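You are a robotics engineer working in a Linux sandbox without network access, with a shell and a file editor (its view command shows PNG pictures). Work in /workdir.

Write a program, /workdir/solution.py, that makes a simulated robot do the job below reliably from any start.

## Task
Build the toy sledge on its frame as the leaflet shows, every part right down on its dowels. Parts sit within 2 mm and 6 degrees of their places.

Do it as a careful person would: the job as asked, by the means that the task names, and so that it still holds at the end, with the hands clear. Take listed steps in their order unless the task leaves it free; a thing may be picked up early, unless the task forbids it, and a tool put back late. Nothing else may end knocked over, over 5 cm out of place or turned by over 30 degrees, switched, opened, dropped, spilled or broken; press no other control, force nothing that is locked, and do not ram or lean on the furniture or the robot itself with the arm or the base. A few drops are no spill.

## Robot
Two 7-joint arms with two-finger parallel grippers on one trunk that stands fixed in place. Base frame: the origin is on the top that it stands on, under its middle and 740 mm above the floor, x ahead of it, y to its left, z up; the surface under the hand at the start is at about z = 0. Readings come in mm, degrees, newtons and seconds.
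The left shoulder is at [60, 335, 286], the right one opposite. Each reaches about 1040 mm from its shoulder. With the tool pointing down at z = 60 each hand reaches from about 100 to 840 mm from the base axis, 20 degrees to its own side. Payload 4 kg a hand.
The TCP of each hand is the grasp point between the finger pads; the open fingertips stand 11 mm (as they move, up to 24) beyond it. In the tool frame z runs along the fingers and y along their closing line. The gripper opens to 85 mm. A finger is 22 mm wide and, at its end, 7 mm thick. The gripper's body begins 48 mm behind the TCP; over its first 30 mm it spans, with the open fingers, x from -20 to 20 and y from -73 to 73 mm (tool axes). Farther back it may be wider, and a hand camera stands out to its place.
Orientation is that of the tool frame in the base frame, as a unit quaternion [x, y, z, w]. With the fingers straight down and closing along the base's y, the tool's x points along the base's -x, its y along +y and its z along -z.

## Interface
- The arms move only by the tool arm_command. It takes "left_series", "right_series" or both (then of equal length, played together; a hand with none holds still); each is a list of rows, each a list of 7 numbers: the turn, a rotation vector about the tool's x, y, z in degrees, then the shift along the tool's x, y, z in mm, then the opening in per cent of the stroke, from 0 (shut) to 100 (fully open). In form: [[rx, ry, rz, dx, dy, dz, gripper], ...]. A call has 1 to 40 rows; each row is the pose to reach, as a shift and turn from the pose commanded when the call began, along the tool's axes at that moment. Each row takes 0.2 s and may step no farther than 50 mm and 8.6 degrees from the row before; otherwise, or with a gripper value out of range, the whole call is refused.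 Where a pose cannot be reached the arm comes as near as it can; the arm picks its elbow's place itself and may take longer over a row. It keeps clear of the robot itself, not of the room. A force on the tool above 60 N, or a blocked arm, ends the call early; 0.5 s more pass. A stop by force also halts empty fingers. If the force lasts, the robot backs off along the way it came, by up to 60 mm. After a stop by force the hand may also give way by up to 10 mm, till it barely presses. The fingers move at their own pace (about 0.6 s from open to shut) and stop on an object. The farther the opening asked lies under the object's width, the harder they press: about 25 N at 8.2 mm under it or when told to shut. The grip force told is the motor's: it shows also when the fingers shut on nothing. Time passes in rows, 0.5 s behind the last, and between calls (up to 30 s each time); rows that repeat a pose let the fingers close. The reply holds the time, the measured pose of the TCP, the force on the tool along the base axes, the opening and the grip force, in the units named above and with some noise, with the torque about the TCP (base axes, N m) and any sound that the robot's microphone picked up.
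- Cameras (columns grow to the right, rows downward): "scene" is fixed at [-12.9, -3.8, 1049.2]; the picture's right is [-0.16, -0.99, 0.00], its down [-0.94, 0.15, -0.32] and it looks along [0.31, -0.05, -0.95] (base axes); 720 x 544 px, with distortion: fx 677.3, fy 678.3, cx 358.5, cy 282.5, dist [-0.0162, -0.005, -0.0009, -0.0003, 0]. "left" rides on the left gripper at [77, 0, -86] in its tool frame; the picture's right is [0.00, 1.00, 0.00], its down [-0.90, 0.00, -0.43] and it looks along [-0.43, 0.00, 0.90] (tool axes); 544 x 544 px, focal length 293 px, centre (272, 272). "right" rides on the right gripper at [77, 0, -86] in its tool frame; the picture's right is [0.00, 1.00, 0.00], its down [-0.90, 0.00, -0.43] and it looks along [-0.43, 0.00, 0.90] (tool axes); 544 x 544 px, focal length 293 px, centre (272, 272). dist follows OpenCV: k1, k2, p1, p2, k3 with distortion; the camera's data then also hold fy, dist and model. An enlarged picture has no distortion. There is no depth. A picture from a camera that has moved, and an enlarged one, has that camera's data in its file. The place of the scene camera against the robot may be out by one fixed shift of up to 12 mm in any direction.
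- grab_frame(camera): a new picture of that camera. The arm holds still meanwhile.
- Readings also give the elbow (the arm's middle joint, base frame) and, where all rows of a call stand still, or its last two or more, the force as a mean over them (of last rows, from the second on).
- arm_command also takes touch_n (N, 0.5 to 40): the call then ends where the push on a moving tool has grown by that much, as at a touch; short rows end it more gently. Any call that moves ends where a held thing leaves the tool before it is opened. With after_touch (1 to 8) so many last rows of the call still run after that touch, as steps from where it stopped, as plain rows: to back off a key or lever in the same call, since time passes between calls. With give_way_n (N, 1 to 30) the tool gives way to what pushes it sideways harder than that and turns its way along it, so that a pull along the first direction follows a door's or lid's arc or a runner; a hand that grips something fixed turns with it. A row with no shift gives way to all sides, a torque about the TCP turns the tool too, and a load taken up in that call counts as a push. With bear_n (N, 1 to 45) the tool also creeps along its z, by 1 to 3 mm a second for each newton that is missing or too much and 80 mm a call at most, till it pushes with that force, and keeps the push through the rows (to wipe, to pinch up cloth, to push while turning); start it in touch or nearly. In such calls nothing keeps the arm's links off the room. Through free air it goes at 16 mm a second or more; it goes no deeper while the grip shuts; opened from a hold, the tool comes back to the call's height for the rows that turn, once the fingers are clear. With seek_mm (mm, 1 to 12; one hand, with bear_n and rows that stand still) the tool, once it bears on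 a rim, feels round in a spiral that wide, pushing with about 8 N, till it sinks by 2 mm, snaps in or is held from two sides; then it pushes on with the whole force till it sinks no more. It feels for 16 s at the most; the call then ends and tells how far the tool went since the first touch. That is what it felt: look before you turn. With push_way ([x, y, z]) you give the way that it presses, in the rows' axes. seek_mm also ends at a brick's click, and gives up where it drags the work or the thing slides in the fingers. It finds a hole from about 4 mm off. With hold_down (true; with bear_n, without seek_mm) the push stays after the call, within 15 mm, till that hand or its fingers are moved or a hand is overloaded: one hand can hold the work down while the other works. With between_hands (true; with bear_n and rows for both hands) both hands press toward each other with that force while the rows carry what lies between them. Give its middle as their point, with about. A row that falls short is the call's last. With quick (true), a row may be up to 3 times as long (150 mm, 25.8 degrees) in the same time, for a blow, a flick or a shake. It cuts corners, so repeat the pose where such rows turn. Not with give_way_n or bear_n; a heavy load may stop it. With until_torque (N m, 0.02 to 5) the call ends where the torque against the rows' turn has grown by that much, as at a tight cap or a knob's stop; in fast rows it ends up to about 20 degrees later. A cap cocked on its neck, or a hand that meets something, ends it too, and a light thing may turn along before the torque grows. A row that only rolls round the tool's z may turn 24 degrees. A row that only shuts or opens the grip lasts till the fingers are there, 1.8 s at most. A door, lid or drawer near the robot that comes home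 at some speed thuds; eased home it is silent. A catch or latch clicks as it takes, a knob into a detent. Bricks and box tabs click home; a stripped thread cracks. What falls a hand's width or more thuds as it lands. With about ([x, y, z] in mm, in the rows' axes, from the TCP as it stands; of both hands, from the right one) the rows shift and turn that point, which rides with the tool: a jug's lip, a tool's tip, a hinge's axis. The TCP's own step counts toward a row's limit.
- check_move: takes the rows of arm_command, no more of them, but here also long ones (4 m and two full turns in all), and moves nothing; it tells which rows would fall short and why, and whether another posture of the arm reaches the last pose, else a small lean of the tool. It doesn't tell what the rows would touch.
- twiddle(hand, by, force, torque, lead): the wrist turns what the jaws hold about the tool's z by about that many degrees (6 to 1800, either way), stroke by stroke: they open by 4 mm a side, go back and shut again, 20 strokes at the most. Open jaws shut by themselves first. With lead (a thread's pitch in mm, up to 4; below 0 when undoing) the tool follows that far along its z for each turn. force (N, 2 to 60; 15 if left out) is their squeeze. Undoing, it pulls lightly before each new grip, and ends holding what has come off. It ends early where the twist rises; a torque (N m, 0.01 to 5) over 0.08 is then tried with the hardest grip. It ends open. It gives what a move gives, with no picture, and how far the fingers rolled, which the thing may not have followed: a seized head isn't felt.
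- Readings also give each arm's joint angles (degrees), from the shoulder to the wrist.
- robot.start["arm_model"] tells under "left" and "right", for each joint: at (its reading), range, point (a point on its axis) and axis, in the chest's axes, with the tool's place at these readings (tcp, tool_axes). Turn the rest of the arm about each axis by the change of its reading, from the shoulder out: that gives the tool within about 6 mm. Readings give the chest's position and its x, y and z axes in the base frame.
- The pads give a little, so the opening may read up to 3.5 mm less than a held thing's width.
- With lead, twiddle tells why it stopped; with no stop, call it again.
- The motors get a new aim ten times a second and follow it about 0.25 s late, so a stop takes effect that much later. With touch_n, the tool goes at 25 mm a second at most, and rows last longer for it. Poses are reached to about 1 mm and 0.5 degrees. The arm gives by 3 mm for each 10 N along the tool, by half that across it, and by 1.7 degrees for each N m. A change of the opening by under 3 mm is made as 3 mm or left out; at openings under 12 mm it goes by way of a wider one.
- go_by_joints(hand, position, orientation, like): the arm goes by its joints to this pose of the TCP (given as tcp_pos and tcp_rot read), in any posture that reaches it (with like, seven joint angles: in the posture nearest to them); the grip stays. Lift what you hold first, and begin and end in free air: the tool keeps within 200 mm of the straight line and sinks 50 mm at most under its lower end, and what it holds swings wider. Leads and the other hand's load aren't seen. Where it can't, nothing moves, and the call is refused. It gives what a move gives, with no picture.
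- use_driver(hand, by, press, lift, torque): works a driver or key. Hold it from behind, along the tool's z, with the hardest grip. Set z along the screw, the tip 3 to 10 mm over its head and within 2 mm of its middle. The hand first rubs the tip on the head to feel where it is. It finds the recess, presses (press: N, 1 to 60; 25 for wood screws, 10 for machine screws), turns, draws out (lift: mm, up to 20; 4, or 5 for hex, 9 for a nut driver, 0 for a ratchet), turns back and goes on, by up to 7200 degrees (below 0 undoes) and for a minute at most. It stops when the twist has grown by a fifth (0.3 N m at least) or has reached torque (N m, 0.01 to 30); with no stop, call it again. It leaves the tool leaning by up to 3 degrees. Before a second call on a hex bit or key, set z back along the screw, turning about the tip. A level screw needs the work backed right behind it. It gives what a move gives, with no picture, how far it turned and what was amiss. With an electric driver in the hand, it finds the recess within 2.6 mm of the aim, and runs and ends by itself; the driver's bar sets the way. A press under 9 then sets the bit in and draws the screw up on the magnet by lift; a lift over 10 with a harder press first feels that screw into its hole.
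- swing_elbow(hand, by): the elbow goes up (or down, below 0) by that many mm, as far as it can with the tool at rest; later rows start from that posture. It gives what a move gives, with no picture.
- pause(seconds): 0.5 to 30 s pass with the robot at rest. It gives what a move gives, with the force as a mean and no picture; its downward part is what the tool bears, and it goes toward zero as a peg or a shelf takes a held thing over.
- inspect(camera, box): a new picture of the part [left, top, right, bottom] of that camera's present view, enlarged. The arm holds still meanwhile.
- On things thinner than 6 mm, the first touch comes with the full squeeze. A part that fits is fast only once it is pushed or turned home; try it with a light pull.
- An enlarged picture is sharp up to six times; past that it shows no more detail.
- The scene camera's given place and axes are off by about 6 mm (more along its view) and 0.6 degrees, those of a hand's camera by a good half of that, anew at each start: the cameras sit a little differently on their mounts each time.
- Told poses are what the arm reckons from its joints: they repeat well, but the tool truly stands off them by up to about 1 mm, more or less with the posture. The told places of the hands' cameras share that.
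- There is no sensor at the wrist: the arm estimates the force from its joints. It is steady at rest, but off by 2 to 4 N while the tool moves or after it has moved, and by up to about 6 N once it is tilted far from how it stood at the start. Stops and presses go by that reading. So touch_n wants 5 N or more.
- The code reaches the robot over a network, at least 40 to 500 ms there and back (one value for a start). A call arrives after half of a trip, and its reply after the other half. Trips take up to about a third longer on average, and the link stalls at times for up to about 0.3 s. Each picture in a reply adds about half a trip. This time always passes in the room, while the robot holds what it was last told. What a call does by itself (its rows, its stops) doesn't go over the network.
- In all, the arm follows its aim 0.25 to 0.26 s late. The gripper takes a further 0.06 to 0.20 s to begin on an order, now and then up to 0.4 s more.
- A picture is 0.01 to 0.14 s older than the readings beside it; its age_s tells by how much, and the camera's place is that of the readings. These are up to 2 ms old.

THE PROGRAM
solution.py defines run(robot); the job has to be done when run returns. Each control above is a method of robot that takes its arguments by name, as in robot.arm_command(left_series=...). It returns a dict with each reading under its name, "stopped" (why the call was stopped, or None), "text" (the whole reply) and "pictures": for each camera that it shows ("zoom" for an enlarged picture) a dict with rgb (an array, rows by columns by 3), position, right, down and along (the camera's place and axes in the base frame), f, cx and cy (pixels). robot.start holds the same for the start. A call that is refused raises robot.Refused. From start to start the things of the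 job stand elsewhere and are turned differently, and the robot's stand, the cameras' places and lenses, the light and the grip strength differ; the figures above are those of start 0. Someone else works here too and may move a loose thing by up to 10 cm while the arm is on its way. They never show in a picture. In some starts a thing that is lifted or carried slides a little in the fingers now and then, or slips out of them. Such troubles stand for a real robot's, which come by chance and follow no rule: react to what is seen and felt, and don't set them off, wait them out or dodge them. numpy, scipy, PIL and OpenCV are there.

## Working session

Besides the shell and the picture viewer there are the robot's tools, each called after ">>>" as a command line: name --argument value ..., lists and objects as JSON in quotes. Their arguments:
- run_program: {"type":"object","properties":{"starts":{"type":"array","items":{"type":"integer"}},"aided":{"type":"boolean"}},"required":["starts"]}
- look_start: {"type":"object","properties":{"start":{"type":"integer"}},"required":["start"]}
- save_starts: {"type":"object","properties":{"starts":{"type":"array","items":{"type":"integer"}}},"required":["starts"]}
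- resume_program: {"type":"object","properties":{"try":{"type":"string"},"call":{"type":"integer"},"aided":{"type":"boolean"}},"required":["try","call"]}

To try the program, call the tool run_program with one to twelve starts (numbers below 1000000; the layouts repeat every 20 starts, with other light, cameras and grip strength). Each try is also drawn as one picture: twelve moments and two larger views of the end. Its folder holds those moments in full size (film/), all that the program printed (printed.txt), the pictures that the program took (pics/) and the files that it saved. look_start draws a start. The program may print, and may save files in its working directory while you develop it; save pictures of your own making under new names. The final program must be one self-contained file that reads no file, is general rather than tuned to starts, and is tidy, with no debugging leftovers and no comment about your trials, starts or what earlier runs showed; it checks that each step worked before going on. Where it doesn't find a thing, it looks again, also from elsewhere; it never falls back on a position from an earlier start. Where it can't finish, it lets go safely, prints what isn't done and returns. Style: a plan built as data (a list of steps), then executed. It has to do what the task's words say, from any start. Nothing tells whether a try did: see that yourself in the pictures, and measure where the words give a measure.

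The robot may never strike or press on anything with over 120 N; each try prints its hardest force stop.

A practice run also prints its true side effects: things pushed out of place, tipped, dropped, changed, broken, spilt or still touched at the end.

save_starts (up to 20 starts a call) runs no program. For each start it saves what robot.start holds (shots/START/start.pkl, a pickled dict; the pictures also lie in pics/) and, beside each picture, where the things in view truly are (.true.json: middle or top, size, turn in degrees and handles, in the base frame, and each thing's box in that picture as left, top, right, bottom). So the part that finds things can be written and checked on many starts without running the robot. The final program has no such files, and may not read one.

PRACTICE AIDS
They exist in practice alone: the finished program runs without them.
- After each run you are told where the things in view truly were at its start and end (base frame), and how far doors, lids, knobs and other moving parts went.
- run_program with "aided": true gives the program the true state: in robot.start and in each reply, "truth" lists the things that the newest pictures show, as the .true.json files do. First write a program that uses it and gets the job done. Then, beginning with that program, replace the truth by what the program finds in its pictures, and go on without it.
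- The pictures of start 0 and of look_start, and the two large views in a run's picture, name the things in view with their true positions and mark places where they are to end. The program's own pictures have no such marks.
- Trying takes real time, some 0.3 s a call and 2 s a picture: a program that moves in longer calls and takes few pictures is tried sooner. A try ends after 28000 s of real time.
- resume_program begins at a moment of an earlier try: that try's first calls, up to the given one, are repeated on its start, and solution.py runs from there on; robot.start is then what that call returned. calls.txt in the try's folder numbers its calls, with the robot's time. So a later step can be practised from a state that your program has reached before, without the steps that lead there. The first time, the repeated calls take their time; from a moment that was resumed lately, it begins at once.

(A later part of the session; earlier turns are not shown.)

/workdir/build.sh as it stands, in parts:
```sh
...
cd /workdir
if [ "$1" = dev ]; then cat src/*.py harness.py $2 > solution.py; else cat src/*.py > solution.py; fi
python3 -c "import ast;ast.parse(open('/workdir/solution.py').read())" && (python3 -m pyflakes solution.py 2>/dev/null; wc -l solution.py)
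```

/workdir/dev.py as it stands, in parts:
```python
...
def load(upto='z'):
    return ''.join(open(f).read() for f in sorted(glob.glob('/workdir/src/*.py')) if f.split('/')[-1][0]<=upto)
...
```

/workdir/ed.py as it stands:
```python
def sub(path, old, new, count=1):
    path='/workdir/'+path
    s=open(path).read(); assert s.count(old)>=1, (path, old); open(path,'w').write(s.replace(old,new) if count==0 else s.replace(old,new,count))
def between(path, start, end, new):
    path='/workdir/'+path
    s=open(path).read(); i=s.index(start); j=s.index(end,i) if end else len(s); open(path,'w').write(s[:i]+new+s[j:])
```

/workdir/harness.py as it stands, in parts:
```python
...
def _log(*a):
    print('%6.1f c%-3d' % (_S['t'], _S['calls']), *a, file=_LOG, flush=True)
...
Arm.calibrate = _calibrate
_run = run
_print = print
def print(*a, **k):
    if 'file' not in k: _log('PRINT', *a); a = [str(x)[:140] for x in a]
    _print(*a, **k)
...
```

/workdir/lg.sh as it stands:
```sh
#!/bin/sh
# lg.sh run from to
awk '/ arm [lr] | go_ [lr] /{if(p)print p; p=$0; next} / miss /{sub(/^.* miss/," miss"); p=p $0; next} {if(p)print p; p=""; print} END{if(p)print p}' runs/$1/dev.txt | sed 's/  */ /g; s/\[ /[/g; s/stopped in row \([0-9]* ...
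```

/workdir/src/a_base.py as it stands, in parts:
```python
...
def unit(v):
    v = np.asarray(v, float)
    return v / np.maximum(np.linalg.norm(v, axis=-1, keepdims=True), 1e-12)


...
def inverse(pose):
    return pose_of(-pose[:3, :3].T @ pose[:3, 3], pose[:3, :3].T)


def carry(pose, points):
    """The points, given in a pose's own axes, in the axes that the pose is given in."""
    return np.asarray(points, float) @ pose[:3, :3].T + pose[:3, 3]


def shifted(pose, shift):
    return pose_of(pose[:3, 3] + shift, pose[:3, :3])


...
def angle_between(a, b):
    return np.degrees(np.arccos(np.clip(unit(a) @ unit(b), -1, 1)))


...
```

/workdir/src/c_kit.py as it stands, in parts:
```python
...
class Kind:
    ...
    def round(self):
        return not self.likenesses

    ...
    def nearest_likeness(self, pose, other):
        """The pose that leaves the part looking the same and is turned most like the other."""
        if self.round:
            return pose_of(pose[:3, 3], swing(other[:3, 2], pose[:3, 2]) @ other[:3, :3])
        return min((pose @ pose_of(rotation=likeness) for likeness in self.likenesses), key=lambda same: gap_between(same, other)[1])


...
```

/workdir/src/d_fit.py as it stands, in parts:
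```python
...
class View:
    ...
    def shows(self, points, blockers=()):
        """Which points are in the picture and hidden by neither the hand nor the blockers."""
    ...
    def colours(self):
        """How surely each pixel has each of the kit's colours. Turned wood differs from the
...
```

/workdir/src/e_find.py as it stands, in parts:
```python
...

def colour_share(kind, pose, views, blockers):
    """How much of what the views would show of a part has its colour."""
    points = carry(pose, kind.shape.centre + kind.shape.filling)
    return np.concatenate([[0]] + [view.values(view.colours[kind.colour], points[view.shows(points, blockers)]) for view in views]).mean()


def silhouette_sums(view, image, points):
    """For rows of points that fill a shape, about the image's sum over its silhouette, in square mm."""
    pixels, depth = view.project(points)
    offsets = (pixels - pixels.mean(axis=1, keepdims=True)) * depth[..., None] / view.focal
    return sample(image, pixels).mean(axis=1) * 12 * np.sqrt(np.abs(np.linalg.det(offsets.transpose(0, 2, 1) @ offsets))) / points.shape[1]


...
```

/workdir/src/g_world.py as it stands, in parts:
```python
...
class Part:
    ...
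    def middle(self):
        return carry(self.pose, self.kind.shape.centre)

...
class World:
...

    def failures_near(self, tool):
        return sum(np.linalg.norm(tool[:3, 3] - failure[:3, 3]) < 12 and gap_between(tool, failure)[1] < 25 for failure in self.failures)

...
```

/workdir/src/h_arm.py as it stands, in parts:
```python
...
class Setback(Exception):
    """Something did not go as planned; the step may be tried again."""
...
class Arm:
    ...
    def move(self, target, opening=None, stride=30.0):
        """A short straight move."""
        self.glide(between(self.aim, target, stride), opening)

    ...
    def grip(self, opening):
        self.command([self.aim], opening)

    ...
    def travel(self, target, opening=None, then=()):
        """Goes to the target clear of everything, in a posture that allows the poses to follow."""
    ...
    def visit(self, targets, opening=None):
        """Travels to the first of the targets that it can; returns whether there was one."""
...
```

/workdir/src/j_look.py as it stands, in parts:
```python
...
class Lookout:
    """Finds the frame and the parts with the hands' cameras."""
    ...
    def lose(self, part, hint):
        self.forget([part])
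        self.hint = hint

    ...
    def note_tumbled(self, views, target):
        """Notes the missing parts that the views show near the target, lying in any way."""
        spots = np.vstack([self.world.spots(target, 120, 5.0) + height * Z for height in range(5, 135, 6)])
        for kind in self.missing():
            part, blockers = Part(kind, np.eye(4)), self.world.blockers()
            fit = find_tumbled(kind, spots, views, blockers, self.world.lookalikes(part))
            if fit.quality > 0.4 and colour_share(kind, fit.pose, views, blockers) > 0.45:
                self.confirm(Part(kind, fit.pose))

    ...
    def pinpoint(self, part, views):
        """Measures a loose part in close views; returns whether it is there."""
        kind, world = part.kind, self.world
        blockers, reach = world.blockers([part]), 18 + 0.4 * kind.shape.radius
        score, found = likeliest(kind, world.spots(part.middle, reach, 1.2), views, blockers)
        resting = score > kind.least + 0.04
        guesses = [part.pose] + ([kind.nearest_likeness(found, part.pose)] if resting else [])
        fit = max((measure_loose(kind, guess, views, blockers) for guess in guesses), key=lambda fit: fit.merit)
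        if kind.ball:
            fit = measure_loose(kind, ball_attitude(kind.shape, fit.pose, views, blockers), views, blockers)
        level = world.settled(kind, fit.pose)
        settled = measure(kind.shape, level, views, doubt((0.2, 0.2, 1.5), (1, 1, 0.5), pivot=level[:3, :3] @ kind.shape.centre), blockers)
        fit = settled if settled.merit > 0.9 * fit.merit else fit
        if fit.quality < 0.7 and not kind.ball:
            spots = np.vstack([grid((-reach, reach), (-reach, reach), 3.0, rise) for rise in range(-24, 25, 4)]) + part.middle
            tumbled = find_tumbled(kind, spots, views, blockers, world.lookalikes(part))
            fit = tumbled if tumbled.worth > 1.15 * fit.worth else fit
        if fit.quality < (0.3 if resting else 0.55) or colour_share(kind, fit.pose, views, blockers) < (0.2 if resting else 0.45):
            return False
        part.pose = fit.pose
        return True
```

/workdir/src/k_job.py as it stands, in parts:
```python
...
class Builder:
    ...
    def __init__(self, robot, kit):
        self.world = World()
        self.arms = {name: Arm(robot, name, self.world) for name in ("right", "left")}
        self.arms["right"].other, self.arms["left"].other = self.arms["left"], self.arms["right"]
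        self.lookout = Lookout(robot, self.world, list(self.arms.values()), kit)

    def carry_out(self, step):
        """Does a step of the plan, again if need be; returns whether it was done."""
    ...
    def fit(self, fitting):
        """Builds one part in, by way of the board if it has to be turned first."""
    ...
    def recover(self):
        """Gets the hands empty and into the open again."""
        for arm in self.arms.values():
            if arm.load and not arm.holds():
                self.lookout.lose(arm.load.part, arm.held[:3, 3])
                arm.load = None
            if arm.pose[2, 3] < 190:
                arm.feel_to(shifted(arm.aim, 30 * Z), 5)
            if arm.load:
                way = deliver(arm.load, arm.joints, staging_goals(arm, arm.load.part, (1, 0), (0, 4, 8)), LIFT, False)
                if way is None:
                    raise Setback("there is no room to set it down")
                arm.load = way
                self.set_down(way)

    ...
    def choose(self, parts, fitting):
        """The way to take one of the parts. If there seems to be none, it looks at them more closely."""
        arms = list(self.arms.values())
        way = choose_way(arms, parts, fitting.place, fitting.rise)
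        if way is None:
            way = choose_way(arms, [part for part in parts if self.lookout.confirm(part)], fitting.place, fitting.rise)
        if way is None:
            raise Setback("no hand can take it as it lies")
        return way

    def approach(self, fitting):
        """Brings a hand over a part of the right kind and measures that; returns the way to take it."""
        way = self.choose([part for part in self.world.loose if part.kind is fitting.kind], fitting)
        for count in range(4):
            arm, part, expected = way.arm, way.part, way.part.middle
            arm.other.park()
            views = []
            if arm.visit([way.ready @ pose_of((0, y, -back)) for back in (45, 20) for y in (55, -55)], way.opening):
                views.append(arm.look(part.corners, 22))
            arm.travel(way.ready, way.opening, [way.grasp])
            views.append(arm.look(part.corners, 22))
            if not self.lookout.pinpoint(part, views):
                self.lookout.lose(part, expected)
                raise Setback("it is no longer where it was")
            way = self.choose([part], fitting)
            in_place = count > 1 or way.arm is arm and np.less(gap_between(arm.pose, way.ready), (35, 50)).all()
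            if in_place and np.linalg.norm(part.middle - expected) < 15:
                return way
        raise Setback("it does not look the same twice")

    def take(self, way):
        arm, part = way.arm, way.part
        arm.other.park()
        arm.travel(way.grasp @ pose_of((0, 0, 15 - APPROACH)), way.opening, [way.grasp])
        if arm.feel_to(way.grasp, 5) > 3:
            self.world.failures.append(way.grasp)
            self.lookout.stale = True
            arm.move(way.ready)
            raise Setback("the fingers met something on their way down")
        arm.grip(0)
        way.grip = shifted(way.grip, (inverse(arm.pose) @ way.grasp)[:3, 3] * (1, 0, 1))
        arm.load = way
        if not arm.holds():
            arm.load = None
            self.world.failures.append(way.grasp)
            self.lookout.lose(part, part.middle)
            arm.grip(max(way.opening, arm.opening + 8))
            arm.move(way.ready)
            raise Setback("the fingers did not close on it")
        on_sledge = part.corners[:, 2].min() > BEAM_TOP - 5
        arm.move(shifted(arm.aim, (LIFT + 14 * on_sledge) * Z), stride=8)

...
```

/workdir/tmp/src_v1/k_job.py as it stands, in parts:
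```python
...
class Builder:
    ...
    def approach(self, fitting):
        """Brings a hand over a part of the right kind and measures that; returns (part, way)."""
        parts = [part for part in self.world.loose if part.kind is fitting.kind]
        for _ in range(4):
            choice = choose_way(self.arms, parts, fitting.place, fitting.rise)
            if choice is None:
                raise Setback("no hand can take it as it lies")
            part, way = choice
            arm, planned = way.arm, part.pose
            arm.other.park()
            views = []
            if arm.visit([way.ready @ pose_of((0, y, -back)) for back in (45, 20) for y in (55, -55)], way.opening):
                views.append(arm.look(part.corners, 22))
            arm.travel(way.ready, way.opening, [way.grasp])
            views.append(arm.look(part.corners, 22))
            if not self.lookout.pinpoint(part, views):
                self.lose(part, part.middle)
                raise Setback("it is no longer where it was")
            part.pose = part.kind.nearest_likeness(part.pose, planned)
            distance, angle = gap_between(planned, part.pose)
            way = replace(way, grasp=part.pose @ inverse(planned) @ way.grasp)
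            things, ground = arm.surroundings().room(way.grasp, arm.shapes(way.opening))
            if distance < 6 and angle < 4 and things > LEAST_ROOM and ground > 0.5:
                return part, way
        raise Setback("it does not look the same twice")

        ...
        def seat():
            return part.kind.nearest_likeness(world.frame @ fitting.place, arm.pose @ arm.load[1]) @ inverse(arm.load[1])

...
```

```bash
cd /workdir; ./lg.sh 012_start9 540 600 140 | grep -v "measure r1[0-9][0-9]" | head -60; python3 - <<'E'
import pickle
for n in range(74,84):
    d=pickle.load(open(f'/workdir/runs/012_start9/v{n:03d}.pkl','rb'))
    print(n,[(t['centre'],t['tilt']) for t in d['truth'] if 'knob' in t['name']])
E
```

```text
 548.8 c263 l 23 [361.1 438.6 269.2] F [0.8 -0.3 0.6] w 26.8 0.1 miss [0.11 -0.11 0.11 0.49 0.11 -0.18]
 551.9 c264 r 9 [564.2 -343.2 127.3] F [-1.3 3.8 0.8] w 39.6 0.0 miss [0.09 0.02 -0.17 -0.24 0.29 0.03]
 551.9 c265 look 75 r f=1658
 553.4 c266 r 2 [513.2 -317.9 84. ] F [-1.5 2.7 0.9] w 39.6 0.2 miss [0.06 -0.15 -0.1 -1.13 0.1 0.19]
 553.4 c267 look 76 r f=1396
 553.4 c267 likeliest knob [75, 76] 0.23 (([518. , -300. , 18.7]), 0)
 553.4 c267 measure r12 [75, 76] q=0.63 merit=65 [0. -0. 0. -0.65 0.2 0.98]
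 553.4 c267 measure r12 [75, 76] q=0.64 merit=66 [-3.73 -0.74 1.24 -0.01 0.03 0.01]
 553.4 c267 measure r12 [75, 76] q=0.66 merit=65 [-1.12 -1.31 -1.19 -0.03 0.01 -0.02]
 553.4 c267 measure r12 [75, 76] q=0.64 merit=65 [-1.12 -0.75 0.59 -0.01 -0.01 0.02]
 553.4 c267 measure r12 [75, 76] q=0.63 merit=65 [0. -0. 0. 0.02 0. 0.08]
 553.4 c267 measure r12 [75, 76] q=0.63 merit=65 [0. -0. -0.03 -0.23 -0.03 0.22]
 553.4 c267 way knob [517.1 -299.8 19. ] right final cost 0.3 -105/14 > -89/15 open 40.0 34.0 grip [0. 0. 18.71]
 553.4 c267 TAKE knob
 560.3 c268 r 1 [514.8 -313.7 69.6] F [-1.6 2.5 -0.5] w 39.6 0.1 miss [0.08 0.03 -0.24 0.33 0.37 0.06]
 562.4 c269 r 7 T8 [516.4 -305.7 35.4] F [-2.8 2.1 0.1] w 39.6 0.1 miss [0.08 0.01 -0.08 -0.41 -0.38 -0.33]
 563.7 c270 r 1 [516.4 -305.6 35.6] F [-2.8 2.1 0.1] w 0.0 33.6 miss [0.08 0.01 -0.08 -0.41 -0.28 -0.13]
 565.1 c271 r 1 [516.4 -305.6 35.5] F [-2.8 2.2 0.1] w 40.0 0.1 miss [0.08 0.01 -0.08 -0.41 -0.28 -0.23]
 566.2 c272 r 2 [513.6 -317.6 84.3] F [-0.5 4.2 -0.6] w 40.0 0.0 miss [0.16 -0.07 -0.18 0.14 0.22 0.28]
 566.2 c272 take SETBACK the fingers did not close on it
 566.2 c272 PRINT fit the left knob: the fingers did not close on it
 566.2 c272 RECOVER
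 568.1 c273 r 6 T8 [513.5 -317.4 114.7] F [-0.2 2.7 0. ] w 40.0 0.1 miss [0.04 -0.14 -0.07 0.01 0.38 0.62]
 571.4 c274 r 10 [503.2 -292.1 217.7] F [-1. 2.8 -1. ] w 40.0 0.0 miss [-0. -0.1 0.18 0.26 -0.14 0.37]
 571.4 c275 look 77 r f=497
 571.4 c275 likeliest knob [77] 0.64 (([478. , -352. , 18.7]), 0)
 571.4 c275 CONFIRM knob
 574.1 c276 r 4 [482.1 -359.4 146.1] F [-1.2 3.6 1.1] w 40.0 0.0 miss [-0.19 -0.06 -0.06 -0.32 -0.45 0.6 ]
 574.1 c277 look 78 r f=1576
 579.6 c278 r 20 [472.7 -349. 145.5] F [1.4 2.2 0.3] w 40.0 0.0 miss [-0.26 0.05 -0.04 -0.14 0.26 -0. ]
 579.6 c279 look 79 r f=1576
 579.6 c279 likeliest knob [78, 79] 0.72 (([478. , -350.8, 18.7]), 0)
 579.6 c279 measure r12 [78, 79] q=0.97 merit=100 [-0. 0. 0. 0.35 1.11 0.43]
 579.6 c279 measure r12 [78, 79] q=0.97 merit=100 [-0. 0. 0. 0.35 -0.09 0.43]
 579.6 c279 measure r12 [78, 79] q=0.88 merit=151 [-2.49 -2.05 0.42 -0. 0.01 0.02]
 579.6 c279 measure r12 [78, 79] q=0.84 merit=143 [-1.43 2.66 -0.91 0.02 0.02 0.08]
 579.6 c279 measure r12 [78, 79] q=0.85 merit=140 [1.3 2.35 -2.31 0.01 0. 0.01]
 579.6 c279 measure r12 [78, 79] q=0.97 merit=100 [-0. 0. 0. 0. -0. 0.]
 579.6 c279 measure r12 [78, 79] q=0.97 merit=100 [-0. 0. 0.02 -0. -0. 0.39]
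 579.6 c279 APPROACH knob
 579.6 c279 way knob [566. -406. 9.7] right final cost 0.7 -165/14 > -90/15 open 40.0 34.0 grip [0. 0. 18.71]
 591.5 c280 r 9 [553. -467.7 118.1] F [-0.7 2.8 0.5] w 40.0 0.1 miss [-0.23 -0.21 0.15 0.27 -0.14 -0.18]
 591.5 c281 look 80 r f=1658
 593.1 c282 r 2 [549.6 -411.6 74.6] F [-2. 2.7 0. ] w 40.0 0.0 miss [-0.12 -0.08 0.05 -0.14 -0.18 -0.21]
 593.1 c283 look 81 r f=1384
 593.1 c283 likeliest knob [80, 81] 0.73 (([566. , -404.8, 9.7]), 0)
 593.1 c283 measure r12 [80, 81] q=0.99 merit=112 [0. -0. -0. 0.14 0.67 2.32]
 593.1 c283 measure r12 [80, 81] q=0.99 merit=112 [-0. -0. -0. 0.13 -0.54 2.32]
 593.1 c283 measure r12 [80, 81] q=1.00 merit=214 [-1.42 -8.13 4.33 0. -0.03 0.12]
 593.1 c283 measure r12 [80, 81] q=1.00 merit=214 [9.08 0.75 -5.24 0.01 -0.03 0.13]
 593.1 c283 measure r12 [80, 81] q=1.00 merit=213 [-9.56 6.54 2.31 0.01 -0.02 0.12]
 593.1 c283 measure r12 [80, 81] q=1.00 merit=215 [0. -0. -0. 0.01 -0.01 0.05]
 593.1 c283 measure r12 [80, 81] q=1.00 merit=216 [0.01 -0. -0.09 0. 0. 0.01]
 593.1 c283 way knob [565.6 -405.8 10. ] right relay cost 20.2 -140/29 > -140/-28 open 40.0 34.0 grip [0. 0. 18.71]
 593.1 c283 TAKE knob
74 [([518.0, -301.0, 19.0], 0), ([567.0, -407.0, 10.0], 147)]
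75 [([518.0, -301.0, 19.0], 0), ([567.0, -407.0, 10.0], 147)]
76 [([479.0, -352.0, 19.0], 0), ([567.0, -407.0, 10.0], 147)]
77 [([479.0, -352.0, 19.0], 0), ([567.0, -407.0, 10.0], 147)]
78 [([479.0, -352.0, 19.0], 0), ([567.0, -407.0, 10.0], 147)]
79 [([479.0, -352.0, 19.0], 0), ([567.0, -407.0, 10.0], 147)]
80 [([479.0, -352.0, 19.0], 0), ([567.0, -407.0, 10.0], 147)]
81 [([479.0, -352.0, 19.0], 0), ([567.0, -407.0, 10.0], 147)]
82 [([479.0, -352.0, 19.0], 0), ([385.0, -234.0, 40.0], 89)]
83 [([479.0, -352.0, 19.0], 0), ([390.0, -232.0, 19.0], 75)]
```

```bash
cd /workdir; grep -n -B32 "no longer" runs/012_start10/dev.txt | grep -E "look|likel|measure|way|PRINT" | awk '!/measure/ || ++k%4==1' | sed 's/  */ /g' | cut -c1-130 | head -30; ./lg.sh 012_start9 600 680 150 | grep -E "way|SET_DOWN|LINE_UP|PRINT"
```

```text
1538-1187.9 c513 way red slat [482. 102. 13.5] left final cost 7.9 88/0 > 89/0 open 27 27 grip [ 0. 0. 24.31]
1541-1211.2 c515 look 151 l f=566
1546-1213.7 c518 look 152 l f=476
1547-1213.7 c518 likeliest red slat [151, 152] 0.17 (array([461. , 88.2, 19. ]), 90)
1548-1213.7 c518 measure r85 [151, 152] q=0.22 seen=762 merit=222 [ 6.13 -12.73 1.58 1.26 3.32 -3.03]
1552-1213.7 c518 measure r85 [151, 152] q=0.46 seen=265 merit=128 [ 9.25 4.38 -7.78 -2.96 0.34 0.92]
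1556-1213.7 c518 measure r85 [151, 152] q=0.49 seen=334 merit=139 [-7.26 32.39 5.16 1.83 -1.45 2.7 ]
1560-1213.7 c518 measure r85 [151, 152] q=0.56 seen=332 merit=157 [-11.94 31.23 5.84 0.18 2.84 -0.82]
1564-1213.7 c518 measure r85 [151, 152] q=0.49 seen=338 merit=144 [-6.8 32.6 5.58 0.67 1.26 2.8 ]
1568-1213.7 c518 measure r85 [151, 152] q=0.52 seen=338 merit=162 [-0.18 4.29 1.64 -0.73 0. 2.12]
1570:1213.7 c518 PRINT fit the left slat: it is no longer where it was
1613-1251.3 c527 way red slat [438. 85.4 47.2] left relay cost 31.9 107/42 > 60/31 open 27 32 grip [70.72 0. 68.95]
1616-1284.7 c529 look 157 l f=592
1619-1286.2 c531 look 158 l f=484
1620-1286.2 c531 likeliest red slat [157, 158] 0.07 (array([427.8, 83.6, 13.5]), 0)
1622-1286.2 c531 measure r85 [157, 158] q=0.26 seen=129 merit=105 [ 0.15 0.05 0.44 0.15 -0.4 0.14]
1626-1286.2 c531 measure r85 [157, 158] q=0.45 seen=354 merit=147 [16.74 -9.99 -6.81 2.84 4.3 15.37]
1630-1286.2 c531 measure r85 [157, 158] q=0.39 seen=419 merit=130 [ 11.19 -25.81 11.54 -2.43 0.13 6.95]
1634-1286.2 c531 measure r85 [157, 158] q=0.43 seen=425 merit=155 [ -0.5 34.41 -15.54 2.33 1.71 2.05]
1638-1286.2 c531 measure r85 [157, 158] q=0.47 seen=357 merit=153 [18.15 -7.79 -6.36 2.94 3.05 13.95]
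1643:1286.2 c531 PRINT fit the left slat: it is no longer where it was
 610.7 c287 SET_DOWN knob
 622.2 c293 way knob [478.4 -350.9 19.1] right final cost 1.0 -135/14 > -90/15 open 40.0 34.0 grip [0. -0. 18.71]
 631.2 c297 way knob [478. -351. 18.2] right final cost 0.8 -135/14 > -90/15 open 40.0 34.0 grip [-2.5 0. 18.71]
 646.0 c302 LINE_UP knob
 662.3 c315 way knob [385.5 -233.1 19.2] right final cost 10.4 -140/0 > 103/-87 open 40.0 34.0 grip [0. 0. 18.71]
 671.2 c319 way knob [388.7 -231.5 19.8] right final cost 9.0 -142/0 > 96/-73 open 40.0 34.0 grip [0. 0. 18.71]
```

```bash
cd /workdir; cat > /tmp/e4.py <<'E'
import sys; sys.path.insert(0,'/workdir')
from ed import *
between('src/e_find.py','def colour_share','def silhouette_sums','''def colour_share(kind, pose, views, blockers):
    """How much of what a view would show of a part has its colour, in the view where that is least."""
    points = carry(pose, kind.shape.centre + kind.shape.filling)
    values = [view.values(view.colours[kind.colour], points[view.shows(points, blockers)]) for view in views]
    return min((shown.mean() for shown in values if len(shown) > 0.2 * len(points)), default=0.0)


''')
sub('src/j_look.py','''        resting = score > kind.least + 0.04
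        guesses = [part.pose] + ([kind.nearest_likeness(found, part.pose)] if resting else [])
''','''        guesses = [part.pose] + ([kind.nearest_likeness(found, part.pose)] if score > kind.least else [])
''')
sub('src/j_look.py','for rise in range(-24, 25, 4)]) + part.middle','for rise in range(-30, 50, 4)]) + part.middle')
sub('src/j_look.py','''        if fit.quality < (0.3 if resting else 0.55) or colour_share(kind, fit.pose, views, blockers) < (0.2 if resting else 0.45):''',
'''        if fit.quality < 0.5 or colour_share(kind, fit.pose, views, blockers) < 0.25:''')
sub('src/j_look.py','colour_share(kind, fit.pose, views, blockers) > 0.45:','colour_share(kind, fit.pose, views, blockers) > 0.3:')
sub('src/g_world.py','''    def failures_near(self''','''    def is_at_sledge(self, part):
        """Whether a part lies on the sledge, under it or against it."""
        local = carry(inverse(self.frame) @ part.pose, part.kind.shape.cloud)
        return (np.abs(local[:, :2] - (12, 0)) < (125, 56)).all(axis=1).any()

    def failures_near(self''')
sub('src/k_job.py','''        way = self.choose([part for part in self.world.loose if part.kind is fitting.kind], fitting)
''','''        parts = [part for part in self.world.loose if part.kind is fitting.kind]
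        way = self.choose([part for part in parts if self.world.is_at_sledge(part)] or parts, fitting)
''')
sub('src/k_job.py','''            raise Setback("no hand can take it as it lies")
        return way
''','''            raise Setback("no hand can take it as it lies")
        self.grasp = way.grasp
        return way
''')
sub('src/k_job.py','''list(self.arms.values()), kit)
''','''list(self.arms.values()), kit)
        self.grasp = None  # the one last chosen
''')
sub('src/k_job.py','''        """Gets the hands empty and into the open again."""
''','''        """Gets the hands empty and into the open again, and marks the last grasp as one to avoid."""
        if self.grasp is not None:
            self.world.failures.append(self.grasp)
            self.grasp = None
''')
sub('src/k_job.py','''            self.world.failures.append(way.grasp)
            self.lookout.stale = True''','''            self.lookout.stale = True''')
sub('src/k_job.py','''            self.world.failures.append(way.grasp)
            self.lookout.lose(part, part.middle)''','''            self.lookout.lose(part, part.middle)''')
sub('harness.py','''_run = run
''','''_cs = colour_share
def colour_share(*a):
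    r = _cs(*a); _log('  colour share %.2f' % r); return r
_pin = Lookout.pinpoint
def _pinpoint(self, part, views):
    r = _pin(self, part, views); _log(' pinpoint', r, part.kind.name, part.middle.round(1), 'tilt %.0f' % angle_between(part.pose[:3, 2], Z)); return r
Lookout.pinpoint = _pinpoint
_run = run
''')
E
python3 /tmp/e4.py; cat > drops.py <<'E'

# ---- dev: let go of parts on purpose, to practise finding them again ----
_build_in = Builder.build_in; _dropped = set(); _rng = None
def _drop_build_in(self, way, fitting):
    global _rng
    if _rng is None: _rng = np.random.default_rng(int(abs(self.world.frame[0, 3] + self.arms['left'].robot.start['left_tcp_pos'][0]) * 100))
    if fitting not in _dropped:
        _dropped.add(fitting)
        if _rng.random() < DROP_P[fitting.kind.name]:
            arm = way.arm; seat = way.goal @ inverse(way.grip)
            back = unit((arm.pose[:3, 3] - seat[:3, 3]) * (1, 1, 0)); d = _rng.choice([0, 1]) * _rng.uniform(5, 110)
            off = back * d + np.r_[_rng.normal(size=2) * 1.5, fitting.rise + _rng.uniform(2, 14) + (25 if d else 0)]
            arm.visit([shifted(seat, off + k * 25 * Z) for k in range(3)]) or arm.travel(shifted(seat, (fitting.rise + 12) * Z))
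            arm.grip(way.hold.width + 5); arm.move(shifted(arm.aim, 30 * Z)); arm.grip(0)
            raise Setback('DROP %s d=%.0f' % (fitting.kind.name, d))
    return _build_in(self, way, fitting)
Builder.build_in = _drop_build_in
DROP_P = {'white slat': 0.2, 'red slat': 0.3, 'post': 0.5, 'side rail': 0.5, 'back rest': 0.7, 'knob': 0.7}
E
./build.sh dev drops.py
```

```text
2270 solution.py
```

>>> run_program --starts '[1,8,11,12,13,15,16,17]' --aided true

```text
start 1: the program ran to its end; ended at 4507 s after 1238 calls; force stops 0; side effects: none; picture: runs/013_start1/film.png
truly, at the start (base frame, mm): deck slat middle [515.0, 346.0, 14.0], turned -85.0 degrees; deck slat middle [311.0, 263.0, 14.0], turned 154.0 degrees; deck slat middle [422.0, 406.0, 14.0], turned 88.0 degrees; turned post middle [313.0, -162.0, 39.0], turned 38.0 degrees; turned post middle [206.0, -180.0, 39.0], turned 47.0 degrees; turned post middle [273.0, -186.0, 39.0], turned 15.0 degrees; turned post middle [249.0, -361.0, 30.0], turned 169.0 degrees; side rail middle [326.0, -263.0, 14.0], turned 104.0 degrees; side rail middle [539.0, -304.0, 12.0], turned 3.0 degrees; back rest middle [375.0, 400.0, 30.0], turned -75.0 degrees; glitter knob middle [327.0, -123.0, 19.0], turned 115.0 degrees; glitter knob middle [396.0, -311.0, 19.0], turned -14.0 degrees; sledge leaflet middle [652.0, 78.0, 133.0], turned -90.0 degrees; sledge frame middle [414.0, 64.0, 45.0], turned -90.0 degrees; sledge kit board middle [364.0, 66.0, 9.0], turned -90.0 degrees; green t-shirt middle [383.0, 603.0, 32.0], its own corners (two of the hem, then the upper outer ends) [[378.0, 682.0, 1.0], [387.0, 610.0, 1.0], [285.0, 554.0, 1.0], [460.0, 658.0, 1.0]], the middle of its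 top edge [361.0, 519.0, 5.0], 20% lying open
truly, at the end (base frame, mm): deck slat middle [415.0, 75.0, 62.0], turned -90.0 degrees; deck slat middle [378.0, 75.0, 62.0], turned 90.0 degrees; deck slat middle [450.0, 75.0, 62.0], turned 90.0 degrees; turned post middle [450.0, 131.0, 96.0], turned 23.0 degrees; turned post middle [451.0, 19.0, 96.0], turned -29.0 degrees; turned post middle [378.0, 131.0, 96.0], turned -33.0 degrees; turned post middle [378.0, 19.0, 96.0], turned -145.0 degrees; side rail middle [378.0, 76.0, 112.0], turned -90.0 degrees; side rail middle [450.0, 75.0, 112.0], turned 90.0 degrees; back rest middle [414.0, 131.0, 137.0], turned 0.0 degrees; glitter knob middle [450.0, 19.0, 127.0], turned 85.0 degrees; glitter knob middle [379.0, 20.0, 127.0], turned 48.0 degrees; red velvet cloth middle [348.0, -456.0, 20.0], its own corners [[415.0, -507.0, 2.0], [376.0, -415.0, 0.0], [349.0, -345.0, 0.0], [281.0, -446.0, 2.0]], 17% lying open; green t-shirt middle [383.0, 603.0, 32.0], its own corners (two of the hem, then the upper outer ends) [[378.0, 682.0, 1.0], [387.0, 610.0, 1.0], [285.0, 554.0, 1.0], [460.0, 658.0, 1.0]], the middle of its top edge [361.0, 519.0, 5.0], 20% lying open; sledge frame middle [415.0, 63.0, 45.0], turned -90.0 degrees
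fit the left slat: the fingers did not close on it
fit the left slat: the fingers did not close on it
fit the front right post: DROP post d=0
fit the front right post: not found: post
fit the front right post: the left arm found no clear way
fit the left knob: DROP knob d=0
fit the left knob: it does not go onto its dowels
fit the left knob: it does not go onto its dowels
fit the left knob: it does not go onto its dowels
fit the left knob: it does not go onto its dowels
fit the left knob: it does not go onto its dowels
fit the right knob: it does not go onto its dowels
fit the right knob: it does not go onto its dowels
fit the right knob: it does not go onto its dowels
fit the right knob: it does not go onto its dowels
fit the right knob: it has slid too far in the fingers
fit the right knob: there is no room to set it down
fit the right knob: there is no room to set it down
fit the right knob: there is no room to set it down
Not done: fit the right knob; take the hands clear
sim 4507 s, real 9240 s, 344 pictures

start 8: the program ran to its end; ended at 2004 s after 719 calls; force stops 0; side effects: none; picture: runs/013_start8/film.png
truly, at the start (base frame, mm): deck slat middle [355.0, 236.0, 14.0], turned -94.0 degrees; deck slat middle [188.0, 169.0, 12.0], turned 152.0 degrees; deck slat middle [395.0, 236.0, 14.0], turned -90.0 degrees; turned post middle [224.0, -182.0, 39.0], turned 31.0 degrees; turned post middle [288.0, -381.0, 39.0], turned -61.0 degrees; turned post middle [164.0, -273.0, 30.0], turned -124.0 degrees; turned post middle [232.0, -349.0, 39.0], turned 47.0 degrees; side rail middle [338.0, -357.0, 14.0], turned 81.0 degrees; side rail middle [507.0, -286.0, 14.0], turned -10.0 degrees; back rest middle [495.0, 240.0, 30.0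], turned -176.0 degrees; glitter knob middle [479.0, -391.0, 19.0], turned -48.0 degrees; glitter knob middle [363.0, -244.0, 19.0], turned -40.0 degrees; sledge frame middle [414.0, -36.0, 45.0], turned -90.0 degrees; sledge leaflet middle [654.0, -37.0, 133.0], turned -89.0 degrees; sledge kit board middle [364.0, -34.0, 9.0], turned -90.0 degrees; red velvet cloth middle [348.0, -556.0, 20.0], its own corners [[416.0, -607.0, 2.0], [376.0, -515.0, 0.0], [349.0, -445.0, 0.0], [281.0, -546.0, 2.0]], 17% lying open
truly, at the end (base frame, mm): deck slat middle [414.0, -23.0, 62.0], turned -90.0 degrees; deck slat middle [378.0, -23.0, 62.0], turned 90.0 degrees; deck slat middle [450.0, -23.0, 62.0], turned -90.0 degrees; turned post middle [378.0, -79.0, 96.0], turned 24.0 degrees; turned post middle [450.0, 34.0, 96.0], turned 58.0 degrees; turned post middle [450.0, -79.0, 96.0], turned 162.0 degrees; turned post middle [378.0, 33.0, 96.0], turned 33.0 degrees; side rail middle [378.0, -23.0, 112.0], turned 91.0 degrees; side rail middle [450.0, -23.0, 112.0], turned 90.0 degrees; back rest middle [414.0, 34.0, 137.0], turned 179.0 degrees; glitter knob middle [379.0, -79.0, 127.0], turned 32.0 degrees; glitter knob middle [450.0, -79.0, 127.0], turned -41.0 degrees; green t-shirt middle [383.0, 503.0, 32.0], its own corners (two of the hem, then the upper outer ends) [[378.0, 582.0, 1.0], [387.0, 510.0, 1.0], [285.0, 454.0, 1.0], [460.0, 558.0, 1.0]], the middle of its top edge [361.0, 419.0, 5.0], 20% lying open; red velvet cloth middle [348.0, -556.0, 20.0], its own corners [[416.0, -607.0, 2.0], [376.0, -515.0, 0.0], [349.0, -445.0, 0.0], [281.0, -546.0, 2.0]], 17% lying open
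fit the middle slat: DROP white slat d=0
fit the rear right post: DROP post d=53
fit the left rail: DROP side rail d=0
fit the back rest: DROP back rest d=0
fit the back rest: the left arm found no clear way
fit the left knob: DROP knob d=0
fit the right knob: DROP knob d=0
fit the right knob: the right arm did not get where it was sent (stopped in row 12 (right hand): the held thing left the tool; the commanded
fit the right knob: no hand can take it as it lies
fit the right knob: it does not go onto its dowels
fit the right knob: it does not go onto its dowels
fit the right knob: it does not go onto its dowels
The sledge is built.
sim 2004 s, real 4744 s, 191 pictures

start 11: the simulator could not run this start; take another

start 12: the simulator could not run this start; take another

start 13: the program ran to its end; ended at 468 s after 157 calls; force stops 0; side effects: none; picture: runs/013_start13/film.png
truly, at the start (base frame, mm): deck slat middle [287.0, 286.0, 14.0], turned -90.0 degrees; deck slat middle [229.0, 286.0, 14.0], turned -90.0 degrees; deck slat middle [345.0, 286.0, 14.0], turned -90.0 degrees; turned post middle [182.0, -147.0, 39.0], turned 35.0 degrees; turned post middle [254.0, -308.0, 39.0], turned -76.0 degrees; turned post middle [210.0, -227.0, 39.0], turned -37.0 degrees; turned post middle [212.0, -273.0, 39.0], turned 114.0 degrees; side rail middle [304.0, -254.0, 14.0], turned -90.0 degrees; side rail middle [359.0, -254.0, 14.0], turned -90.0 degrees; back rest middle [457.0, 241.0, 30.0], turned -134.0 degrees; glitter knob middle [474.0, -270.0, 19.0], turned -10.0 degrees; glitter knob middle [347.0, -375.0, 19.0], turned 84.0 degrees; sledge leaflet middle [613.0, -1.0, 133.0], turned -91.0 degrees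; sledge frame middle [364.0, 14.0, 45.0], turned -90.0 degrees; sledge kit board middle [314.0, 16.0, 9.0], turned -90.0 degrees
truly, at the end (base frame, mm): deck slat middle [363.0, 26.0, 62.0], turned -90.0 degrees; deck slat middle [328.0, 26.0, 62.0], turned -90.0 degrees; deck slat middle [399.0, 26.0, 62.0], turned -90.0 degrees; turned post middle [254.0, -308.0, 39.0], turned -76.0 degrees; turned post middle [210.0, -227.0, 39.0], turned -37.0 degrees; turned post middle [212.0, -273.0, 39.0], turned 114.0 degrees; side rail middle [304.0, -254.0, 14.0], turned -90.0 degrees; side rail middle [359.0, -254.0, 14.0], turned -90.0 degrees; back rest middle [457.0, 241.0, 30.0], turned -134.0 degrees; glitter knob middle [474.0, -270.0, 19.0], turned -10.0 degrees; glitter knob middle [347.0, -375.0, 19.0], turned 84.0 degrees; green t-shirt middle [333.0, 553.0, 32.0], its own corners (two of the hem, then the upper outer ends) [[329.0, 632.0, 1.0], [337.0, 560.0, 1.0], [235.0, 504.0, 1.0], [410.0, 608.0, 1.0]], the middle of its top edge [311.0, 469.0, 5.0], 20% lying open; red velvet cloth middle [298.0, -506.0, 20.0], its own corners [[365.0, -557.0, 2.0], [326.0, -465.0, 0.0], [299.0, -395.0, 0.0], [231.0, -496.0, 2.0]], 17% lying open
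fit the right slat: the right arm found no clear way
fit the rear left post: DROP post d=63
fit the rear left post: it is not to be seen in the fingers
fit the rear left post: there is no room to set it down
fit the rear left post: there is no room to set it down
fit the rear left post: there is no room to set it down
fit the rear left post: there is no room to set it down
fit the rear left post: there is no room to set it down
fit the rear left post: there is no room to set it down
Not done: fit the rear left post; fit the rear right post; fit the front left post; fit the front right post; fit the left rail; fit the rig
sim 468 s, real 946 s, 40 pictures

start 15: the simulator could not run this start; take another

start 16: the simulator could not run this start; take another

start 17: the program ran to its end; ended at 6810 s after 1411 calls; force stops 0; side effects: none; picture: runs/013_start17/film.png
truly, at the start (base frame, mm): deck slat middle [337.0, 236.0, 14.0], turned -90.0 degrees; deck slat middle [272.0, 204.0, 14.0], turned 85.0 degrees; deck slat middle [526.0, 285.0, 14.0], turned 115.0 degrees; turned post middle [273.0, -206.0, 39.0], turned 31.0 degrees; turned post middle [131.0, -368.0, 30.0], turned 139.0 degrees; turned post middle [227.0, -316.0, 39.0], turned 117.0 degrees; turned post middle [234.0, -365.0, 39.0], turned -29.0 degrees; side rail middle [354.0, -304.0, 14.0], turned -90.0 degrees; side rail middle [409.0, -304.0, 14.0], turned -90.0 degrees; back rest middle [434.0, 264.0, 30.0], turned -95.0 degrees; glitter knob middle [498.0, -295.0, 19.0], turned -128.0 degrees; glitter knob middle [527.0, -394.0, 19.0], turned 178.0 degrees; sledge frame middle [414.0, -36.0, 45.0], turned -90.0 degrees; sledge leaflet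 middle [660.0, -49.0, 133.0], turned -91.0 degrees; sledge kit board middle [364.0, -34.0, 9.0], turned -90.0 degrees
truly, at the end (base frame, mm): deck slat middle [415.0, -25.0, 62.0], turned -90.0 degrees; deck slat middle [379.0, -25.0, 62.0], turned 90.0 degrees; deck slat middle [450.0, -25.0, 62.0], turned 90.0 degrees; turned post middle [273.0, -206.0, 39.0], turned 31.0 degrees; turned post middle [131.0, -368.0, 30.0], turned 139.0 degrees; turned post middle [227.0, -316.0, 39.0], turned 117.0 degrees; turned post middle [234.0, -365.0, 39.0], turned -29.0 degrees; side rail middle [354.0, -304.0, 14.0], turned -90.0 degrees; side rail middle [409.0, -304.0, 14.0], turned -90.0 degrees; back rest middle [434.0, 264.0, 30.0], turned -95.0 degrees; glitter knob middle [498.0, -295.0, 19.0], turned -128.0 degrees; glitter knob middle [527.0, -394.0, 19.0], turned 178.0 degrees; green t-shirt middle [383.0, 503.0, 32.0], its own corners (two of the hem, then the upper outer ends) [[379.0, 582.0, 1.0], [387.0, 510.0, 1.0], [285.0, 454.0, 1.0], [460.0, 558.0, 1.0]], the middle of its top edge [361.0, 419.0, 5.0], 20% lying open; red velvet cloth middle [348.0, -556.0, 20.0], its own corners [[415.0, -607.0, 2.0], [376.0, -515.0, 0.0], [349.0, -445.0, 0.0], [281.0, -546.0, 2.0]], 17% lying open
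fit the middle slat: DROP white slat d=7
fit the rear left post: no hand can take it as it lies
fit the rear left post: no hand can take it as it lies
fit the rear left post: no hand can take it as it lies
fit the rear left post: not found: post
fit the rear left post: not found: post
fit the rear left post: not found: post
fit the rear left post: no hand can take it as it lies
fit the rear left post: no hand can take it as it lies
Not done: fit the rear left post; fit the rear right post; fit the front left post; fit the front right post; fit the left rail; fit the rig
sim 6810 s, real 10921 s, 595 pictures
```

```bash
cd /workdir; grep -nE "PRINT|pinpoint|likeliest post| way |MAP|colour" runs/013_start17/dev.txt | sed 's/  */ /g' | cut -c1-125 | head -48
```

```text
55: 64.9 c22 MAP_TABLE
73: 76.8 c27 likeliest post [9, 10] 0.33 (array([ 274., -208., 39.]), 0)
74: 76.8 c27 likeliest post [9, 10] 0.23 (array([ 226., -318., 39.]), 0)
81: 90.8 c30 likeliest post [9, 10, 11] 0.23 (array([ 226., -318., 39.]), 0)
97: 111.7 c36 colour share 0.97
98: 111.7 c36 pinpoint True side rail [ 408.9 -305.7 13.3] tilt 0
99: 111.7 c36 likeliest post [9, 10, 11, 12] 0.34 (array([ 234., -366., 39.]), 0)
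100: 111.7 c36 likeliest post [9, 10, 11, 12] 0.31 (array([ 228., -318., 39.]), 0)
101: 111.7 c36 likeliest post [9, 10, 11, 12] 0.21 (array([ 132., -370., 30.]), 0)
105: 119.1 c37 likeliest post [9, 10, 11, 12] 0.10 (array([ 348. , -608. , 7.3]), 91)
109: 124.5 c39 likeliest post [10, 11, 12, 15] 0.09 (array([338. , 402. , 7.3]), 91)
113: 132.0 c41 likeliest post [11, 12, 15, 16] 0.09 (array([ 10. , -362. , 7.3]), 91)
118: 142.2 c44 likeliest post [12, 15, 16, 17] 0.09 (array([ 10. , -362. , 7.3]), 91)
122: 147.6 c46 likeliest post [15, 16, 17, 18] 0.09 (array([ 48. , -10. , 7.3]), 91)
126: 153.3 c48 likeliest post [16, 17, 18, 19] 0.17 (array([ 536. , -380. , 7.3]), 91)
134: 164.3 c52 likeliest post [20, 21] 0.15 (array([ 534.4, -403.2, 7.3]), 91)
149: 164.3 c52 pinpoint False post [ 536. -380. 7.3] tilt 91
150: 164.3 c52 likeliest post [16, 17, 18, 19] 0.09 (array([ 48. , -10. , 7.3]), 91)
154: 178.2 c54 likeliest post [17, 18, 19, 22] 0.09 (array([ 580. , -270. , 7.3]), 91)
158: 186.9 c56 likeliest post [18, 19, 22, 23] 0.09 (array([ 580. , -270. , 7.3]), 91)
164: 198.7 c59 likeliest post [19, 22, 23, 24] 0.09 (array([ 580. , -270. , 7.3]), 91)
168: 204.3 c61 likeliest post [22, 23, 24, 25] 0.09 (array([ 536. , -414. , 7.3]), 91)
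172: 210.2 c63 likeliest post [23, 24, 25, 26] 0.13 (array([534. , 218. , 7.3]), 91)
180: 220.2 c67 likeliest post [27, 28] 0.16 (array([534.8, 232. , 7.3]), 91)
195: 220.2 c67 pinpoint False post [534. 218. 7.3] tilt 91
196: 220.2 c67 likeliest post [23, 24, 25, 26] 0.07 (array([534. , 300. , 7.3]), 91)
201: 239.4 c70 likeliest post [24, 25, 26, 29] 0.05 (array([530. , 316. , 7.3]), 91)
205: 244.9 c72 likeliest post [25, 26, 29, 30] 0.09 (array([334. , 398. , 7.3]), 91)
209: 250.4 c74 likeliest post [26, 29, 30, 31] 0.13 (array([534. , 300. , 7.3]), 91)
217: 261.9 c78 likeliest post [32, 33] 0.06 (array([528.8, 310.4, 7.3]), 91)
231: 261.9 c78 pinpoint False post [534. 300. 7.3] tilt 91
232: 261.9 c78 likeliest post [26, 29, 30, 31] 0.09 (array([334. , 398. , 7.3]), 91)
236: 275.7 c80 likeliest post [29, 30, 31, 34] 0.13 (array([562. , 242. , 7.3]), 91)
244: 287.8 c84 likeliest post [35, 36] 0.09 (array([536.4, 211.6, 7.3]), 91)
258: 287.8 c84 pinpoint False post [562. 242. 7.3] tilt 91
259: 287.8 c84 likeliest post [29, 30, 31, 34] 0.09 (array([334. , 398. , 7.3]), 91)
263: 301.9 c86 likeliest post [30, 31, 34, 37] 0.09 (array([334. , 398. , 7.3]), 91)
279: 312.7 c88 likeliest post [31, 34, 37, 38] 0.13 (array([386. , 408. , 7.3]), 91)
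287: 324.9 c92 likeliest post [39, 40] 0.06 (array([373.6, 404. , 7.3]), 91)
301: 324.9 c92 pinpoint False post [386. 408. 7.3] tilt 91
302: 324.9 c92 likeliest post [31, 34, 37, 38] 0.11 (array([352. , 370. , 7.3]), 91)
310: 343.7 c96 likeliest post [41, 42] 0.09 (array([333.6, 397.2, 7.3]), 91)
324: 343.7 c96 pinpoint False post [352. 370. 7.3] tilt 91
325: 343.7 c96 likeliest post [31, 34, 37, 38] 0.09 (array([516. , 366. , 7.3]), 91)
331: 364.6 c99 likeliest post [34, 37, 38, 43] 0.06 (array([128. , -84. , 7.3]), 91)
349: 388.4 c102 likeliest post [37, 38, 43, 44] 0.08 (array([ 190. , -402. , 7.3]), 91)
353: 393.3 c104 likeliest post [38, 43, 44, 45] 0.08 (array([ 190. , -402. , 7.3]), 91)
370: 411.0 c107 likeliest post [43, 44, 45, 46] 0.08 (array([ 14. , -358. , 7.3]), 91)
```

```bash
cd /workdir; grep -nE "PRINT|pinpoint True| way |colour" runs/013_start17/dev.txt | grep -B1 -E "PRINT|pinpoint True| way " | grep -v "^--" | sed 's/  */ /g' | cut -c1-125 | sed -n '3,40p'
```

```text
650: 644.7 c168 colour share 0.00
732: 709.3 c184 way white slat [334. 234. 13.5] left final cost 2.5 -91/0 > -90/0 open 38 32 grip [ 0. 0. 21.81]
743: 723.7 c188 colour share 0.91
744: 723.7 c188 pinpoint True white slat [336.9 234.4 13.8] tilt 1
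745: 723.7 c188 way white slat [336.9 234.4 13.8] left final cost 1.8 -90/0 > -90/0 open 38 32 grip [ 0. 0. 21.81]
763: 739.2 c196 PRINT fit the middle slat: DROP white slat d=7
808: 770.8 c205 colour share 0.95
809: 770.8 c205 pinpoint True white slat [412.6 -20.3 71. ] tilt 179
821: 770.8 c205 colour share 0.29
823: 770.8 c205 way white slat [412.6 -20.3 71. ] right final cost 0.4 -89/0 > -90/0 open 38 32 grip [ 0. 0. 21.81]
837: 798.4 c212 colour share 0.83
838: 798.4 c212 pinpoint True white slat [412.5 -20.7 70.8] tilt 180
839: 798.4 c212 way white slat [412.5 -20.7 70.8] right final cost 0.1 -89/0 > -90/0 open 38 32 grip [ 0. 0. 21.81]
893: 826.0 c230 way red slat [526. 284. 13.5] left final cost 4.4 -65/0 > -89/0 open 38 27 grip [ 0. 0. 24.31]
906: 843.6 c235 colour share 0.98
907: 843.6 c235 pinpoint True red slat [525.8 283.3 13.1] tilt 0
908: 843.6 c235 way red slat [525.8 283.3 13.1] left final cost 3.5 -65/0 > -89/0 open 38 32 grip [ 0. -0. 25.51]
962: 874.3 c253 way red slat [272. 204. 13.5] left final cost 9.3 85/-14 > 89/-15 open 38 27 grip [ 0. 0. 25.51]
974: 904.1 c258 colour share 1.00
975: 904.1 c258 pinpoint True red slat [272.1 202.6 13.9] tilt 0
976: 904.1 c258 way red slat [272.1 202.6 13.9] left final cost 8.8 85/-15 > 89/-15 open 38 27 grip [ 0. 0. 25.51]
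1427:1552.1 c381 colour share 1.00
1428:1552.1 c381 pinpoint True post [417.3 -84.5 11.3] tilt 91
1451:1586.2 c385 colour share 1.00
1452:1586.2 c385 pinpoint True post [416.3 -85.2 13.1] tilt 87
1454:1586.2 c385 PRINT fit the rear left post: no hand can take it as it lies
1469:1643.7 c390 colour share 1.00
1470:1643.7 c390 pinpoint True post [416.1 -85.4 13. ] tilt 87
1472:1643.7 c390 PRINT fit the rear left post: no hand can take it as it lies
1487:1687.4 c395 colour share 1.00
1488:1687.4 c395 pinpoint True post [416.4 -84.9 11.9] tilt 87
1490:1687.4 c395 PRINT fit the rear left post: no hand can take it as it lies
1539:1777.4 c413 colour share 1.00
1540:1777.4 c413 pinpoint True post [ 226.9 -317.7 38.9] tilt 0
1583:1833.7 c424 colour share 1.00
1584:1833.7 c424 pinpoint True post [ 233.7 -366.7 39.3] tilt 0
2664:3211.4 c701 colour share 0.00
2781:3325.1 c725 PRINT fit the rear left post: not found: post
```

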